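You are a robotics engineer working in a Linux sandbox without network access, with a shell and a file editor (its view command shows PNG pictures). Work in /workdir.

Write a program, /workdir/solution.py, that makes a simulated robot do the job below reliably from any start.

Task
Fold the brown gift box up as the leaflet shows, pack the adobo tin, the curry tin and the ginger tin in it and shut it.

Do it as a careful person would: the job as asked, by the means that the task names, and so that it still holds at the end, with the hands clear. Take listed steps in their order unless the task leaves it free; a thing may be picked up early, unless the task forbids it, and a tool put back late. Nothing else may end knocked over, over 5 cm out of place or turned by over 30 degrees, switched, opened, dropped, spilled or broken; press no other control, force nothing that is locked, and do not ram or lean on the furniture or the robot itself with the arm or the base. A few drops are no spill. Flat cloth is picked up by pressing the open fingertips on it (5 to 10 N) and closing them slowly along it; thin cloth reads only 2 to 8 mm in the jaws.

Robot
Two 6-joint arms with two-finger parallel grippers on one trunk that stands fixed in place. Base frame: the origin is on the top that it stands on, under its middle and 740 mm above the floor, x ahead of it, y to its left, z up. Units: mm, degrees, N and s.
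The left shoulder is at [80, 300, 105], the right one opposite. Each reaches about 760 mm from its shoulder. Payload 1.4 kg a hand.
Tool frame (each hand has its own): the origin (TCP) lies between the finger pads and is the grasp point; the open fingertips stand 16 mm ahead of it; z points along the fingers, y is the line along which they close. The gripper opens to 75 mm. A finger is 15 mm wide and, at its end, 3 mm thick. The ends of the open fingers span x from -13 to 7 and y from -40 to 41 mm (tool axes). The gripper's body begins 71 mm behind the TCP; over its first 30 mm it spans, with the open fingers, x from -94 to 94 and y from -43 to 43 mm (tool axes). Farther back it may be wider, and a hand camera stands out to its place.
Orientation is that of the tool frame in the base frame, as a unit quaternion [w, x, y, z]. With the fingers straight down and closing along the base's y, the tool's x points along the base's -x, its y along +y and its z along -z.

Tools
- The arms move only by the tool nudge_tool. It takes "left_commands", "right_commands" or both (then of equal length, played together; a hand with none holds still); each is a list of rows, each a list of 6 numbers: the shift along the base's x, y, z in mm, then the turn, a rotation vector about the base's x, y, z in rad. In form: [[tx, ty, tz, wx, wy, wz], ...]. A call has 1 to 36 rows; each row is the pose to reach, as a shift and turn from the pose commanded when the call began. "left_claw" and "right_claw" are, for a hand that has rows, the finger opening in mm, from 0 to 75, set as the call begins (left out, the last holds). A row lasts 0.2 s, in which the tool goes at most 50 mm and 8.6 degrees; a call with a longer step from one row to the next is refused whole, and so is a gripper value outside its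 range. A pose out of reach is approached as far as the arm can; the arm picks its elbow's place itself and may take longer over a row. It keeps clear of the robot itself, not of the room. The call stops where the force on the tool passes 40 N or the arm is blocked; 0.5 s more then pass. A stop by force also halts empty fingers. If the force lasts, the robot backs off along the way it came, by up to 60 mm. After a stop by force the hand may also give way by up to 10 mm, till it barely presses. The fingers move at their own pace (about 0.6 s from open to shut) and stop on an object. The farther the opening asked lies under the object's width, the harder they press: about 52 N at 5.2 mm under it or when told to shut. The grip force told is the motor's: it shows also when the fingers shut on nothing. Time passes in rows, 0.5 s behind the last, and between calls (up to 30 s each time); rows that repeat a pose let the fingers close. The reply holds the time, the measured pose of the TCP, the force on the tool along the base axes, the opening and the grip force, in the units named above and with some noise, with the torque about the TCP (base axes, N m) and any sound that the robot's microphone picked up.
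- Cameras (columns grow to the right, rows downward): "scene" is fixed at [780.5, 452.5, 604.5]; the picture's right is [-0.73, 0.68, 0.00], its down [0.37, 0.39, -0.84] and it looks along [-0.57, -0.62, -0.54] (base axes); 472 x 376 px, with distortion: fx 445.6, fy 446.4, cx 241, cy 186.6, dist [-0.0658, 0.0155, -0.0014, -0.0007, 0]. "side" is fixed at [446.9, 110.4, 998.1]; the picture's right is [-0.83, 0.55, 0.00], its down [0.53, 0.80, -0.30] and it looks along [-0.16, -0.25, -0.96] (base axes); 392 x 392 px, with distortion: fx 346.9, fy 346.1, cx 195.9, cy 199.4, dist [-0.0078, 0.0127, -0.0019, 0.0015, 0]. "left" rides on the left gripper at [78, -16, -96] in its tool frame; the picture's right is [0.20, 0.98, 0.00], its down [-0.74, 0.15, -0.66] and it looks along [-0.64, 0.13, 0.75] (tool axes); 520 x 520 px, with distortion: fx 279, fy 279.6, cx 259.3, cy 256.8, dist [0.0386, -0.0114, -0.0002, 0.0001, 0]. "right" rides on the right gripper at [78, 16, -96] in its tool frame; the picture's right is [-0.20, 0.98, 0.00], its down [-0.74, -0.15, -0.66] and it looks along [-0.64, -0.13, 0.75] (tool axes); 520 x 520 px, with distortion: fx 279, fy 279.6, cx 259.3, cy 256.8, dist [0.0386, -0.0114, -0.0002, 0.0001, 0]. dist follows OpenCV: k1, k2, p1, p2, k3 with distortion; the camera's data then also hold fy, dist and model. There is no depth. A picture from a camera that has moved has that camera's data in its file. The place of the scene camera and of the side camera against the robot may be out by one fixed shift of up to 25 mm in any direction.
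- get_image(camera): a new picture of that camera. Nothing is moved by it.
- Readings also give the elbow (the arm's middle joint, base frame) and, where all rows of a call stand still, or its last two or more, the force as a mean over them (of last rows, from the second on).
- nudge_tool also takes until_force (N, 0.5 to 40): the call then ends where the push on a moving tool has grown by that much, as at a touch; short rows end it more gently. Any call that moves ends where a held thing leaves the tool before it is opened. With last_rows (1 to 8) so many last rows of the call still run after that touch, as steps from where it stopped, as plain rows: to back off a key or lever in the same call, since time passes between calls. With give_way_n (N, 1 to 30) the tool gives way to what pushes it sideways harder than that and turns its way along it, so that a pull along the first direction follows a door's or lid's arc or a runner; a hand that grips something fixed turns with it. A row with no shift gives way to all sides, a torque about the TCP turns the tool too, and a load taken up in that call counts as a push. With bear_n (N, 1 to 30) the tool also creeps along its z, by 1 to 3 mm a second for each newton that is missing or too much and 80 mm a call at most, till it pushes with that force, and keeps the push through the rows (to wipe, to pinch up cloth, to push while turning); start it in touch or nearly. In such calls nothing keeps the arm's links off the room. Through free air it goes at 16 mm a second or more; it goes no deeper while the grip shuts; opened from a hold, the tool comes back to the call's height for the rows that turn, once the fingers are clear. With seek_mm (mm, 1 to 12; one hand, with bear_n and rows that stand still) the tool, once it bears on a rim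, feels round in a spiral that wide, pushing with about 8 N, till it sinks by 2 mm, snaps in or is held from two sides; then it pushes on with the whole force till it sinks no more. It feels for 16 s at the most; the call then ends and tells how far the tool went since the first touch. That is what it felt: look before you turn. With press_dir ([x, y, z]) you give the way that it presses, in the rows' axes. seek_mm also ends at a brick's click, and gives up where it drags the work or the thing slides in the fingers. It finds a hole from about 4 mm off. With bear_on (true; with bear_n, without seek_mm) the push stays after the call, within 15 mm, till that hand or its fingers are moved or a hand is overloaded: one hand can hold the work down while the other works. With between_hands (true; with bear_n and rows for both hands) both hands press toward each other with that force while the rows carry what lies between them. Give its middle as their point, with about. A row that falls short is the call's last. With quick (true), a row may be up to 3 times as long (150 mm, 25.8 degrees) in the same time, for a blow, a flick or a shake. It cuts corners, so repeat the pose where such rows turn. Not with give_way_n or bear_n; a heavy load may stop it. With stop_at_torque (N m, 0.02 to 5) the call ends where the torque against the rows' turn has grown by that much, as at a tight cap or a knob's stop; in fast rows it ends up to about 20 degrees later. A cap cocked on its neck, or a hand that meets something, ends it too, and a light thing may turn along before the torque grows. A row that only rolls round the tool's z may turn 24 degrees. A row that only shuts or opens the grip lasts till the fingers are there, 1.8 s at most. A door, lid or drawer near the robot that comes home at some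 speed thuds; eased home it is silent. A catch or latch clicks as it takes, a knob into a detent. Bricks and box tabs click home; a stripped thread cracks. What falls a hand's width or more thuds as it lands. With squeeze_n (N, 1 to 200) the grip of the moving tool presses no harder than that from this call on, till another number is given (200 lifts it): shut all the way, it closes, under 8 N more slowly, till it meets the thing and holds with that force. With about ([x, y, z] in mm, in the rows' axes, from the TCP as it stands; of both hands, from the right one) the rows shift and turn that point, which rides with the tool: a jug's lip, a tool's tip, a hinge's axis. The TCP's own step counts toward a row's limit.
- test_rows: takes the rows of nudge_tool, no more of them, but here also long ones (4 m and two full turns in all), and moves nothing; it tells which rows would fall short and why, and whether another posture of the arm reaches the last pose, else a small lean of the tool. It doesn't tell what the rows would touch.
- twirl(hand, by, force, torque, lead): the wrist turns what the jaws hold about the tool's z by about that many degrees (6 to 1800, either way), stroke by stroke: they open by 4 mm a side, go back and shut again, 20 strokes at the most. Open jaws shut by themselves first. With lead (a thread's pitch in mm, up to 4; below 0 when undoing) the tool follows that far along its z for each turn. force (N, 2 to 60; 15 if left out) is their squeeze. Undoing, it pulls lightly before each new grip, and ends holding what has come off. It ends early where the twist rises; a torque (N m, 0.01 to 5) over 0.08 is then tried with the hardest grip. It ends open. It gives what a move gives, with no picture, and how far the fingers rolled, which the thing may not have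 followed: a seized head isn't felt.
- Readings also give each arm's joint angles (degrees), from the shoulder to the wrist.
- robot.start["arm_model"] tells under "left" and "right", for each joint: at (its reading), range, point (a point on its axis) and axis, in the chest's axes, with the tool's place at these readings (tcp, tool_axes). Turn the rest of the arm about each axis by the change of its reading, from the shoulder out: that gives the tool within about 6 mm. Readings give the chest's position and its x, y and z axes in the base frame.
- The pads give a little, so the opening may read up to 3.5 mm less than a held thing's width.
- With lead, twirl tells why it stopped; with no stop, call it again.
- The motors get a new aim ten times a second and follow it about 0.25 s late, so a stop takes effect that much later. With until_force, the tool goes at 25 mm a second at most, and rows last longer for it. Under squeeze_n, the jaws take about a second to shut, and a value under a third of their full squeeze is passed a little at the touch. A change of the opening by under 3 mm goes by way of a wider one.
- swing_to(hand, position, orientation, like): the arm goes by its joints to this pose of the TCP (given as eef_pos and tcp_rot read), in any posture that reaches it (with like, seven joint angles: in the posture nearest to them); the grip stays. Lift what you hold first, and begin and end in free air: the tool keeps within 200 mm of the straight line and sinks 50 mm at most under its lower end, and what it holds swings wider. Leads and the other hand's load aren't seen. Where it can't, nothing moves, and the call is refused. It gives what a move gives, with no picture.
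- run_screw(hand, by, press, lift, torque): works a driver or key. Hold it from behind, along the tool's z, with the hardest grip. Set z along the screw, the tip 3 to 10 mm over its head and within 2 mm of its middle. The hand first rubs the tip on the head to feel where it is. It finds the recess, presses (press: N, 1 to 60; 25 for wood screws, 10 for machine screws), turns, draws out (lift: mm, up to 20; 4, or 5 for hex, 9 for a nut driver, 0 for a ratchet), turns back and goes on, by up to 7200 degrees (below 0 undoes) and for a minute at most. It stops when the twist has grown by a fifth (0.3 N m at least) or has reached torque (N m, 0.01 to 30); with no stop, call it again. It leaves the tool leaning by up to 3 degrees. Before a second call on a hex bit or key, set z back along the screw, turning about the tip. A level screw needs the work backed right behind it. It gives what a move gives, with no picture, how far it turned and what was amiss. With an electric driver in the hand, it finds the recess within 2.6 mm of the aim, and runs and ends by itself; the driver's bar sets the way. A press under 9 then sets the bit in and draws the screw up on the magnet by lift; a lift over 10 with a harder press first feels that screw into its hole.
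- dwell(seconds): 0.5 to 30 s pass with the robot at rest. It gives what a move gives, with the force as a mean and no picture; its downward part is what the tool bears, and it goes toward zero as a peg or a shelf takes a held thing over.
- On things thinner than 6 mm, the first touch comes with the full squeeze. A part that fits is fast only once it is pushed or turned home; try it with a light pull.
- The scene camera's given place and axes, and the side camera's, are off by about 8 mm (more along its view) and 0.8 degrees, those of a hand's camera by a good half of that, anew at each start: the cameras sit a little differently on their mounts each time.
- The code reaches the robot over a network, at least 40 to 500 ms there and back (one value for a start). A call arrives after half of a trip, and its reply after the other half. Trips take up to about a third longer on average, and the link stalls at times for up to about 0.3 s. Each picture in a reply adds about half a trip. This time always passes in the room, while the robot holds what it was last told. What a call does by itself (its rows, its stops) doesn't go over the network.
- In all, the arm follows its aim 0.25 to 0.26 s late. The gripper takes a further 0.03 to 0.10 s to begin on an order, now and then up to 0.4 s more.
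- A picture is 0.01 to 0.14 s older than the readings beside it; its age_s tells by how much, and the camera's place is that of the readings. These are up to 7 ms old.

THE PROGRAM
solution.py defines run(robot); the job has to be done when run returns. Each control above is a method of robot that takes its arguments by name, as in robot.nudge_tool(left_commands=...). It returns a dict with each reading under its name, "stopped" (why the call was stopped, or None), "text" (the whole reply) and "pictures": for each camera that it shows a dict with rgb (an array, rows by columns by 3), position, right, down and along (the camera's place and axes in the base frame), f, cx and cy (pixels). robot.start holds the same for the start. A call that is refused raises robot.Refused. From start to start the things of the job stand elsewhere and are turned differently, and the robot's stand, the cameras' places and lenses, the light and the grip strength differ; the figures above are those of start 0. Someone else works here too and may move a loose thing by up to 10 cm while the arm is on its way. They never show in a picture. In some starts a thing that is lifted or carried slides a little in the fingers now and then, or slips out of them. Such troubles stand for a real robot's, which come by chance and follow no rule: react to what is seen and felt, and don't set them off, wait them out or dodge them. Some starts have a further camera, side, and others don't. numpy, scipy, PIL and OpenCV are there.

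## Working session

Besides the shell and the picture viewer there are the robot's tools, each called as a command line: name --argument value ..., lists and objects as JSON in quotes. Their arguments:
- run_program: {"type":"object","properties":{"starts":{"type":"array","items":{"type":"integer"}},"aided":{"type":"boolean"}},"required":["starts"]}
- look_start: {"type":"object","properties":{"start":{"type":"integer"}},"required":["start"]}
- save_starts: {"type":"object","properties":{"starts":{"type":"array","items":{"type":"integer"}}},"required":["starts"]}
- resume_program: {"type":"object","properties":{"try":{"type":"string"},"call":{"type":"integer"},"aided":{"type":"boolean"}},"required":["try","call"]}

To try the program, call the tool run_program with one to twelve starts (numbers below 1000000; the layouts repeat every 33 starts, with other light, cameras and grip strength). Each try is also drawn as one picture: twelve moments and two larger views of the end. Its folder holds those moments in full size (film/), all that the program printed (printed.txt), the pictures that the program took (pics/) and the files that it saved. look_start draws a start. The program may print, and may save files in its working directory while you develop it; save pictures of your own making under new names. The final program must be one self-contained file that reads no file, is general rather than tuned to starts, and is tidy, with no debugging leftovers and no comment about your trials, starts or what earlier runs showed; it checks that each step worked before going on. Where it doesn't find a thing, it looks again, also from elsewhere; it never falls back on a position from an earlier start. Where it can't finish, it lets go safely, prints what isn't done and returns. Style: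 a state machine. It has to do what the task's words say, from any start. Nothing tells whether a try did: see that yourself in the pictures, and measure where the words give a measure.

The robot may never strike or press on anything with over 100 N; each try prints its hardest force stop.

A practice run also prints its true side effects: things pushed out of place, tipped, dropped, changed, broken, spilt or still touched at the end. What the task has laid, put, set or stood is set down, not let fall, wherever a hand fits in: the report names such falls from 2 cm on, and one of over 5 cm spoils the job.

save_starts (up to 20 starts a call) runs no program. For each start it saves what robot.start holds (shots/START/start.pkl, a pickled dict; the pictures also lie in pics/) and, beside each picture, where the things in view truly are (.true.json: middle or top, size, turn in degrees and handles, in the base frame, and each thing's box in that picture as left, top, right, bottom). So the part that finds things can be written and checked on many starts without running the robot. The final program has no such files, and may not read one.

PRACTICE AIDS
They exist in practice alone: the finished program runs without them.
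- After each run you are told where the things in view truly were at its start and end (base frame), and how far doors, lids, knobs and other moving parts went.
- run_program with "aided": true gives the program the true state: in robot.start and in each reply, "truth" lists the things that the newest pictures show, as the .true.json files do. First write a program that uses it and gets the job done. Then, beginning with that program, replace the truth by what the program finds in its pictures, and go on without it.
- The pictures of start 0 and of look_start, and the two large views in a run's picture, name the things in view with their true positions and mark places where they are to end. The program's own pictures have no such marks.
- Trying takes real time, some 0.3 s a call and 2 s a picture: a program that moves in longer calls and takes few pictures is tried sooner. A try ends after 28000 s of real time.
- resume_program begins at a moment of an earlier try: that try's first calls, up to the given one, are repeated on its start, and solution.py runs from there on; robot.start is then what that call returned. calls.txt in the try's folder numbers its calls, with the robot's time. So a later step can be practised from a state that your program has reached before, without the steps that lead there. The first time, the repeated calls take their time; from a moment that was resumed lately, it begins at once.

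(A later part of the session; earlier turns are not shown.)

View /workdir/tmp/a.png

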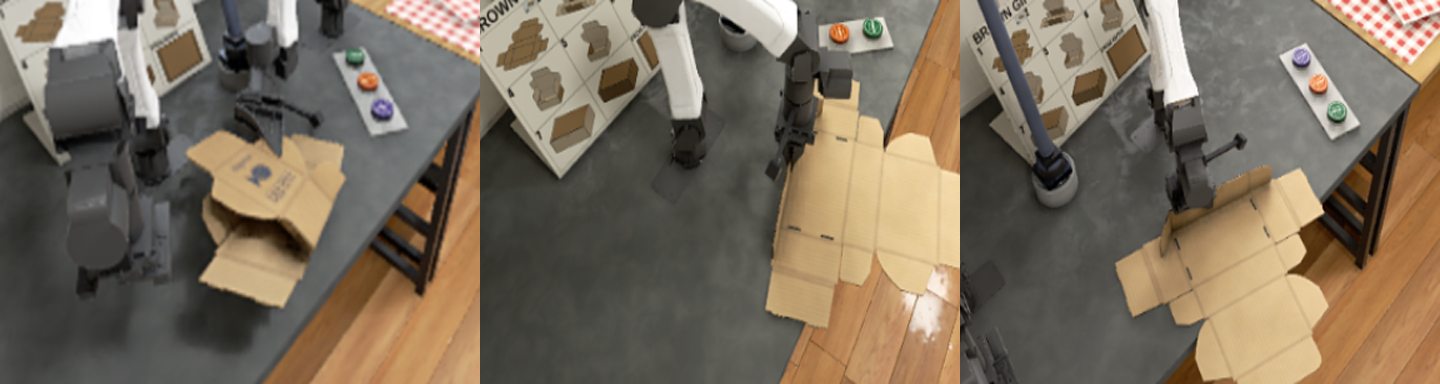

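```bash
cd /workdir; wc -l src/*.py dev/*.py
```

```text
   144 src/a_geometry.py
   132 src/b_arm.py
   125 src/c_box.py
   413 src/d_world.py
   218 src/e_body.py
   218 src/f_aims.py
   182 src/g_worker.py
   376 src/h_job.py
     3 dev/all.py
    77 dev/arm.py
    19 dev/base.py
    41 dev/box.py
    33 dev/cam.py
    33 dev/clash.py
   124 dev/debug.py
    19 dev/dry.py
    20 dev/e1.py
    17 dev/e10.py
    29 dev/e11.py
    10 dev/e12.py
    20 dev/e13.py
     8 dev/e14.py
    12 dev/e15.py
    18 dev/e16.py
    20 dev/e17.py
    13 dev/e18.py
    17 dev/e19.py
    30 dev/e2.py
    13 dev/e20.py
    16 dev/e21.py
    13 dev/e22.py
     9 dev/e23.py
     3 dev/e24.py
     2 dev/e25.py
    12 dev/e26.py
     5 dev/e27.py
     6 dev/e28.py
    10 dev/e29.py
    42 dev/e3.py
     7 dev/e30.py
     6 dev/e31.py
    11 dev/e32.py
    12 dev/e33.py
     7 dev/e34.py
     7 dev/e35.py
     5 dev/e36.py
     8 dev/e37.py
    15 dev/e38.py
     8 dev/e39.py
    24 dev/e4.py
    13 dev/e40.py
     4 dev/e41.py
     8 dev/e42.py
    17 dev/e43.py
     4 dev/e44.py
     8 dev/e45.py
    24 dev/e46.py
    19 dev/e5.py
    37 dev/e6.py
    32 dev/e7.py
    28 dev/e8.py
    28 dev/e9.py
    25 dev/fake.py
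    69 dev/kin.py
    42 dev/load.py
    20 dev/mont.py
     5 dev/off.py
    35 dev/p1.py
   536 dev/p2.py
   431 dev/p3.py
    47 dev/scan.py
    22 dev/x1.py
   225 dev/xlib.py
  4291 total
```

```bash
cd /workdir; cat src/a_geometry.py src/b_arm.py src/c_box.py
```

```text
"""Folds the gift box, packs the three tins in it and shuts it.

The program is a state machine (Job).  It keeps one estimate (World) of the arms' true geometry, the cameras' places,
the box's pose and its crease angles, and corrects it with every picture.  Units are mm, degrees, N and N m.
"""
import copy
import math
from typing import NamedTuple

import cv2
import numpy as np
from scipy.sparse.csgraph import dijkstra
from scipy.spatial.transform import Rotation

HANDS = ("left", "right")
SIDE = {"left": -1, "right": 1}
OTHER = {"left": "right", "right": "left"}
AHEAD, ALONG, UP = np.eye(3)
TIP = np.array([0.0, 0.0, 16.0])
TCP = np.zeros(3)


class Trouble(Exception):
    """A step did not turn out as it should."""


class Stopped(Trouble):
    """The robot stopped a move, or could not finish it."""


# ---------------------------------------------------------------------------------------------------------- geometry

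def sind(degrees):
    return np.sin(np.radians(degrees))


def cosd(degrees):
    return np.cos(np.radians(degrees))


def norm(vectors):
    return np.linalg.norm(vectors, axis=-1)


def unit(vectors):
    vectors = np.asarray(vectors, float)
    return vectors / np.maximum(norm(vectors), 1e-9)[..., None]


def wrapped(degrees):
    return (degrees + 180) % 360 - 180


def turn(vector):
    """The rotation about a vector by its length in degrees."""
    return Rotation.from_rotvec(np.radians(vector)).as_matrix()


def turn_between(first, second):
    """The vector whose turn takes the first axes to the second."""
    return np.degrees(Rotation.from_matrix(second @ np.swapaxes(first, -1, -2)).as_rotvec())


def turn_about(index, degrees):
    """Rotations about a coordinate axis, one for each angle."""
    out = np.zeros(np.shape(degrees) + (3, 3))
    a, b = (index + 1) % 3, (index + 2) % 3
    out[..., index, index] = 1
    out[..., a, a] = out[..., b, b] = cosd(degrees)
    out[..., b, a] = sind(degrees)
    out[..., a, b] = -out[..., b, a]
    return out


def tool_axes(fingers, camera):
    """The tool's orientation with its fingers along one direction and its camera side toward another."""
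    z = unit(fingers)
    x = unit(camera - z * np.dot(camera, z))
    return np.column_stack([x, np.cross(z, x), z])


class Aim(NamedTuple):
    """A pose of the tool, with the force and the moment that it is to put on its fingertips' surroundings."""
    place: np.ndarray
    axes: np.ndarray
    force: np.ndarray = np.zeros(3)
    moment: np.ndarray = np.zeros(3)

    @staticmethod
    def of(point, fingers, camera, force=(0, 0, 0), moment=(0, 0, 0), held=TIP):
        """The aim that brings the tool's point `held` to `point`, where the force acts."""
        axes, force = tool_axes(fingers, np.asarray(camera, float)), np.asarray(force, float)
        return Aim(point - axes @ held, axes, force, np.cross(axes @ (held - TIP), force) / 1000 + moment)

    @property
    def tip(self):
        return self.place + self.axes @ TIP

    def shifted(self, offset):
        return self._replace(place=self.place + offset)

    def backed(self, mm):
        return self.shifted(-self.axes[:, 2] * mm)

    def pushing(self, force=(0, 0, 0), moment=(0, 0, 0)):
        return self._replace(force=np.asarray(force, float), moment=np.asarray(moment, float))

    def turned(self, rotation, pivot):
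        return self._replace(place=pivot + rotation @ (self.place - pivot), axes=rotation @ self.axes)

    def toward(self, other, share):
        place, force, moment = (a + (b - a) * share for a, b in
                                ((self.place, other.place), (self.force, other.force), (self.moment, other.moment)))
        return Aim(place, turn(turn_between(self.axes, other.axes) * share) @ self.axes, force, moment)


class Frame:
    """Coordinates (f, u, z) on the box's base: f toward its front wall, u toward one of its sides, z up.

    A pose is (x, y, yaw); an array of poses gives as many frames.  The frame of side -1 is the mirror image of that of
    side +1, so one set of aims serves both hands.
    """

    def __init__(self, pose, side=1):
        self.pose = np.array(pose, float)
        self.side = side
        self.origin = self.pose * [1, 1, 0]
        self.axes = turn_about(2, self.pose[..., 2] - 90) * [1, side, 1]

    def point(self, local):
        return self.origin + self.axes @ np.asarray(local, float)

    def points(self, local):
        return self.origin[..., None, :] + local @ np.swapaxes(self.axes, -1, -2)

    def inside(self, points):
        return (points - self.origin) @ self.axes

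    def place(self, aim):
        return Aim(self.point(aim.place), self.axes @ aim.axes * [1, self.side, 1], self.axes @ aim.force,
                   self.side * self.axes @ aim.moment)

    def local(self, aim):
        return Aim(self.inside(aim.place), self.axes.T @ aim.axes * [1, self.side, 1])


# --------------------------------------------------------------------------------------------------------------- arms

class Arm:
    """Closed-form kinematics of one arm, as it is read and as it truly stands.

    The errors are: joint offsets (6), the foot's shift (3) and lean (2), the tool's shift (3), sag under gravity (4).
    """
    JOINTS = [0, 1, 3, 4, 5, 6]
    STRAIGHT = np.array([0, 0, 90, 0, 90, 0.0])
    TOOL = np.array([[0, 0, 1], [0, 1, 0], [-1, 0, 0.0]])
    ERRORS = 18

    def __init__(self, model, chest):
        at = np.array(model["at"], float)[self.JOINTS]
        self.limits = np.array(model["range"], float)[self.JOINTS]
        points = np.vstack([np.array(model["point"], float)[self.JOINTS], model["tcp"]]) + chest
        axes = unit(np.array(model["axis"], float)[self.JOINTS])
        for i in range(6):
            step = turn(axes[i] * (self.STRAIGHT[i] - at[i]))
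            points[i:] = (points[i:] - points[i]) @ step.T + points[i]
            axes[i:] = axes[i:] @ step.T
        self.sign = np.sign(axes[range(6), [2, 1, 1, 1, 2, 0]])
        self.foot = points[0] * [1, 1, 0]
        flat = (points - self.foot) * [1, 0, 1]
        wrist = np.array([flat[4, 0], 0, flat[5, 2]])
        self.shoulder = flat[1]
        self.links = np.array([flat[2] - flat[1], flat[3] - flat[2], wrist - flat[3], flat[6] - wrist])
        self.planar = self.links[:3, 0] + 1j * self.links[:3, 2]
        self.error = np.zeros(self.ERRORS)

    def loads(self, joints):
        """The torque of gravity on each joint, as a share of a usual one."""
        angles = (joints - self.STRAIGHT) * self.sign
        pitch = np.cumsum(angles[..., 1:4], axis=-1)
        upper, fore, last = np.moveaxis((self.planar * np.exp(-1j * np.radians(pitch))).real, -1, 0)
        hand = 1.1 * last + 90 * cosd(pitch[..., 2]) * cosd(angles[..., 4])
        sideways = -sind(pitch[..., 2]) * sind(angles[..., 4])
        none = np.zeros_like(hand)
        return np.stack([none, (2.6 * upper + 1.6 * fore + hand) / 900, (1.6 * fore + hand) / 500, hand / 150, sideways, none], -1) * self.sign

    def offsets(self, joints, error):
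        return error[:6] + self.loads(joints) * np.r_[0, error[14:18], 0]

    def chain(self, joints, error=None):
        """The tool's place and axes, and the shoulder, elbow, forearm's end, wrist and wrist motor, at these readings."""
        error = self.error if error is None else error
        angles = (joints + self.offsets(joints, error) - self.STRAIGHT) * self.sign
        frame = turn_about(0, error[9]) @ turn_about(1, error[10]) @ turn_about(2, angles[..., 0])
        points = [self.foot + error[6:9] + frame @ self.shoulder]
        for i in range(3):
            frame = frame @ turn_about(1, angles[..., i + 1])
            points.append(points[-1] + frame @ self.links[i])
        points.append(points[3] + 55 * frame[..., 2])
        frame = frame @ turn_about(2, angles[..., 4]) @ turn_about(0, angles[..., 5])
        axes = frame @ self.TOOL
        return points[3] + frame @ self.links[3] + axes @ error[11:14], axes, np.stack(points, -2)

    def true(self, joints, error=None):
        return Aim(*self.chain(joints, error)[:2])

    def read(self, joints):
        return self.true(joints, np.zeros(self.ERRORS))

    def solve(self, aim):
        """The joint readings that truly give this pose, and the room in degrees that they leave to the limits."""
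        error = self.error
        lean = turn_about(0, error[9]) @ turn_about(1, error[10])
        wrist = (aim.place - aim.axes @ (error[11:14] + self.TOOL.T @ self.links[3]) - self.foot - error[6:9]) @ lean
        yaw = np.degrees(np.arctan2(wrist[..., 1], wrist[..., 0]))
        frame = turn_about(2, -yaw) @ lean.T @ aim.axes @ self.TOOL.T
        side = np.arcsin(np.clip(frame[..., 1, 0], -1, 1))
        pitch = np.arctan2(-frame[..., 2, 0], frame[..., 0, 0])
        pitch = np.where(pitch < -2, pitch + 2 * np.pi, pitch)
        roll = np.arctan2(-frame[..., 1, 2], frame[..., 1, 1])
        upper, fore, last = self.planar
        span = (np.hypot(wrist[..., 0], wrist[..., 1]) - self.shoulder[0] + 1j * (wrist[..., 2] - self.shoulder[2])
                - last * np.exp(-1j * pitch))
        cosine = (abs(span) ** 2 - abs(upper) ** 2 - abs(fore) ** 2) / (2 * abs(upper) * abs(fore))
        elbow = np.arccos(np.clip(cosine, -1, 1)) + np.angle(fore / upper)
        lift = -np.angle(span / (upper + fore * np.exp(-1j * elbow)))
        angles = np.degrees(np.stack([np.radians(yaw), lift, elbow, pitch - lift - elbow, side, roll], -1))
        joints = angles * self.sign + self.STRAIGHT
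        joints = joints - self.offsets(joints - error[:6], error)
        room = np.minimum(joints - self.limits[:, 0], self.limits[:, 1] - joints).min(-1)
        return joints, np.minimum(room, 200 * (0.97 - cosine))


class Balls(NamedTuple):
    """A shape made of spheres."""
    centres: np.ndarray
    radii: np.ndarray

    def part(self, which):
        return Balls(self.centres[..., which, :], self.radii[which])

    def joined(self, *others):
        return Balls(*(np.concatenate(parts) for parts in zip(self, *others)))

    def gap_to(self, other):
        """The least distance between the surfaces of two shapes."""
        between = norm(self.centres[..., :, None, :] - other.centres[..., None, :, :])
        return (between - self.radii[:, None] - other.radii).min((-1, -2))


# Spheres as (x, y, z, radius) in the tool's frame; a finger's y counts from its pad.
FINGER = np.array([(-1, 1, 11, 6), (-6, 2, 0, 11), (-3, 4, -17, 11), (-21, 4, -19, 11), (-4, 9, -37, 15), (-35, 9, -38, 15),
                   (-5, 13, -55, 17), (-38, 13, -55, 17), (-72, 13, -56, 17)], float)
PALM = np.array([(x, y, -76, 21) for x in (-79, -44, -8) for y in (-26, 26)] + [(-44, y, -70, 15) for y in (-52, 52)]
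                + [(-44, 0, z, 32) for z in (-110, -145, -180)], float)
STALK = np.array([(0, 0, -116, 12), (25, 5, -112, 10), (50, 10, -106, 10), (81, 16, -101, 19)], float)
FINGERS = slice(0, 2 * len(FINGER))
GRIPPER = slice(0, FINGERS.stop + len(PALM))
HAND = slice(0, GRIPPER.stop + len(STALK))
MOVING = slice(0, HAND.stop + 8)
STAND = slice(MOVING.stop, None)
TRUNK = Balls(np.array([(0, 0, z) for z in range(20, 700, 45)], float), np.r_[50, np.full(15, 30.0)])


def arm_balls(arm, hand, joints, gap):
    """The arm at these joint readings as spheres, from the fingers to the foot."""
    place, axes, points = arm.chain(joints)
    finger = FINGER + [0, gap / 2, 0, 0]
    tool = np.vstack([finger, finger * [1, -1, 1, 1], PALM, STALK * [1, SIDE[hand], 1, 1]])
    shoulder, elbow, forearm, wrist, motor = np.moveaxis(points, -2, 0)
    quarters = (0.25, 0.5, 0.75)
    links = [(wrist, 40), (motor, 38), (forearm, 42), *((forearm + (elbow - forearm) * t, 38) for t in quarters), (elbow, 52),
             *((elbow + (shoulder - elbow) * t, 40) for t in quarters), (shoulder, 48),
             (np.broadcast_to(arm.foot + 25 * UP, shoulder.shape), 48)]
    centres = place[..., None, :] + tool[:, :3] @ np.swapaxes(axes, -1, -2)
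    return Balls(np.concatenate([centres, np.stack([p for p, _ in links], -2)], -2), np.r_[tool[:, 3], [r for _, r in links]])


# ---------------------------------------------------------------------------------------------------------------- box

CARD = 3.0


def mirrored(half):
    return half + [(f, -u) for f, u in half[::-1]]


def blank_panels():
    """Each panel of the flat blank: its parent, a point and the direction of its crease, and its outline (f, u)."""
    ear = [(66, 100), (126.5, 100), (125, 135), (110, 160), (66, 160)]
    wing = [(-131.5, 92), (-132, 100), (-137.5, 111), (-149.7, 125.3), (-166, 138.5), (-185, 148), (-226.5, 148), (-247.3, 94), (-247.3, 92)]
    panels = {
        "base": (None, (0, 0), (0, 0), mirrored([(64, 103.3), (-64, 103.3)])),
        "front": ("base", (64, 0), (0, -1), mirrored([(117.5, 0.1), (120.7, 7.8), (129, 11), (129, 100), (64, 100)])),
        "back": ("base", (-64, 0), (0, 1), mirrored([(-64, 100), (-129, 100)])),
        "lid": ("back", (-129, 0), (0, 1), mirrored([(-129, 92), (-254.3, 92)])),
        "flap": ("lid", (-254.3, 0), (0, 1), mirrored([(-254.3, 87.4), (-294, 87.4), (-306, 82.5), (-312, 70)])),
    }
    for side, sign in SIDE.items():
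        for name, parent, crease, outline in (
                ("front ear", "front", 100, ear),
                ("back ear", "back", 100, [(-f, u) for f, u in ear]),
                ("outer", "base", 103.3, [(65.4, 103.3), (65.4, 168.4), (-65.4, 168.4), (-65.4, 103.3)]),
                ("top", side + " outer", 168.4, [(61.2, 168.4), (61.2, 175.2), (-61.2, 175.2), (-61.2, 168.4)]),
                ("inner", side + " top", 175.2, [(60, 175.2), (60, 238), (-60, 238), (-60, 175.2)]),
                ("wing", "lid", 92, wing)):
            panels[f"{side} {name}"] = (parent, (0, sign * crease), (sign, 0), [(f, sign * u) for f, u in outline])
    return panels


PANELS = blank_panels()
NAMES = list(PANELS)


def anticlockwise(outline):
    outline = np.array(outline, np.float32)
    return outline.astype(float)[::1 if cv2.contourArea(outline, True) > 0 else -1]


def sides_of(outline):
    """The start, end and right-hand normal of each side of a polygon."""
    ends = np.roll(outline, -1, axis=0)
    return zip(outline, ends, unit((ends - outline)[:, ::-1] * [1, -1]))


def panel_bounds():
    """Half planes (normal, offset) that enclose each panel, the same number for all."""
    hulls = [anticlockwise(cv2.convexHull(np.array(outline, np.float32))[:, 0]) for *_, outline in PANELS.values()]
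    most = max(len(hull) for hull in hulls)
    return np.array([np.resize([(*normal, -normal @ start) for start, _, normal in sides_of(hull)], (most, 3)) for hull in hulls])


def rim_points(step=6):
    """Points along all outlines: (f, u), the outward normal, the panel's number and the number of the straight edge."""
    sides = [(panel, *side) for panel, (*_, outline) in enumerate(PANELS.values())
             for side in sides_of(anticlockwise(outline)) if norm(side[1] - side[0]) > step]
    rows = np.array([(*(start + (end - start) * share), *normal, panel, edge)
                     for edge, (panel, start, end, normal) in enumerate(sides)
                     for count in [int(norm(end - start) / step)] for share in (np.arange(count) + 0.5) / count])
    return rows[:, :2], rows[:, 2:4], rows[:, 4].astype(int), rows[:, 5].astype(int)


def lineage(name):
    return {name} | lineage(PANELS[name][0]) if name else set()


BOUNDS = panel_bounds()
RIM, RIM_NORMAL, RIM_PANEL, RIM_EDGE = rim_points()
PIVOTS = np.array([(*pivot, CARD / 2) for _, pivot, _, _ in PANELS.values()])
CREASES = np.array([(*direction, 0) for _, _, direction, _ in PANELS.values()], float)
MOVED_BY = np.array([[crease in lineage(name) for crease in NAMES] for name in NAMES])


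class Box:
    """The box's panels in space, for a pose (x, y, yaw, z, tilt about x, tilt about y) and the crease angles."""

    def __init__(self, pose, angles):
        self.centre = np.array([pose[0], pose[1], pose[3]])
        turns, shifts = [turn([pose[4], pose[5], 0]) @ Frame(pose[:3]).axes], [self.centre]
        for name, own, pivot in list(zip(NAMES, turn(CREASES * angles[:, None]), PIVOTS))[1:]:
            parent = NAMES.index(PANELS[name][0])
            turns.append(turns[parent] @ own)
            shifts.append(turns[parent] @ (pivot - own @ pivot) + shifts[parent])
        self.turns, self.shifts = np.array(turns), np.array(shifts)

    def points(self, panels, flat):
        """Where points of the flat blank, each on one of these panels, are now."""
        return np.einsum("nij,nj->ni", self.turns[panels], flat) + self.shifts[panels]

    def rim(self, outward=0):
        return self.points(RIM_PANEL, np.c_[RIM + outward * RIM_NORMAL, np.zeros(len(RIM))])

    def local(self, points):
        """The points in each panel's coordinates, with heights from the middle of the card: (panel, point, 3)."""
        return (np.reshape(points, (1, -1, 3)) - self.shifts[:, None]) @ self.turns - CARD / 2 * UP

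    @staticmethod
    def outside(local):
        return (local[..., :2] @ np.swapaxes(BOUNDS[..., :2], 1, 2) + BOUNDS[:, None, :, 2]).max(-1)

    def gap_to(self, balls):
        local = self.local(balls.centres)
        away = np.hypot(np.maximum(self.outside(local), 0), local[..., 2]).min(0) - CARD / 2
        return (away.reshape(balls.centres.shape[:-1]) - balls.radii).min(-1)

    def hits(self, eye, points, margin=0.0):
        """How far behind each point the line of sight through it meets each panel; infinite where it misses."""
        start, ends = self.local(eye), self.local(points)
        share = start[..., 2] / (start[..., 2] - ends[..., 2] + 1e-9)
        met = (share > 0) & (self.outside(start + (ends - start) * share[..., None]) < margin)
        return np.where(met, (share - 1) * norm(points - eye), np.inf)

    def motions(self, panels, points):
        """How the points move for a unit change of each pose value and crease angle: (point, value, 3)."""
        every = np.arange(len(NAMES))
        axes = np.vstack([UP, AHEAD, ALONG, np.einsum("nij,nj->ni", self.turns, CREASES)])
        pivots = np.vstack([np.tile(self.centre, (3, 1)), self.points(every, PIVOTS)])
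        moved = np.c_[np.ones((len(points), 3)), MOVED_BY[panels]]
        swings = np.radians(np.cross(axes, points[:, None] - pivots)) * moved[..., None]
        shifts = np.tile(np.eye(3), (len(points), 1, 1))
        return np.concatenate([shifts[:, :2], swings[:, :1], shifts[:, 2:], swings[:, 1:]], axis=1)
```

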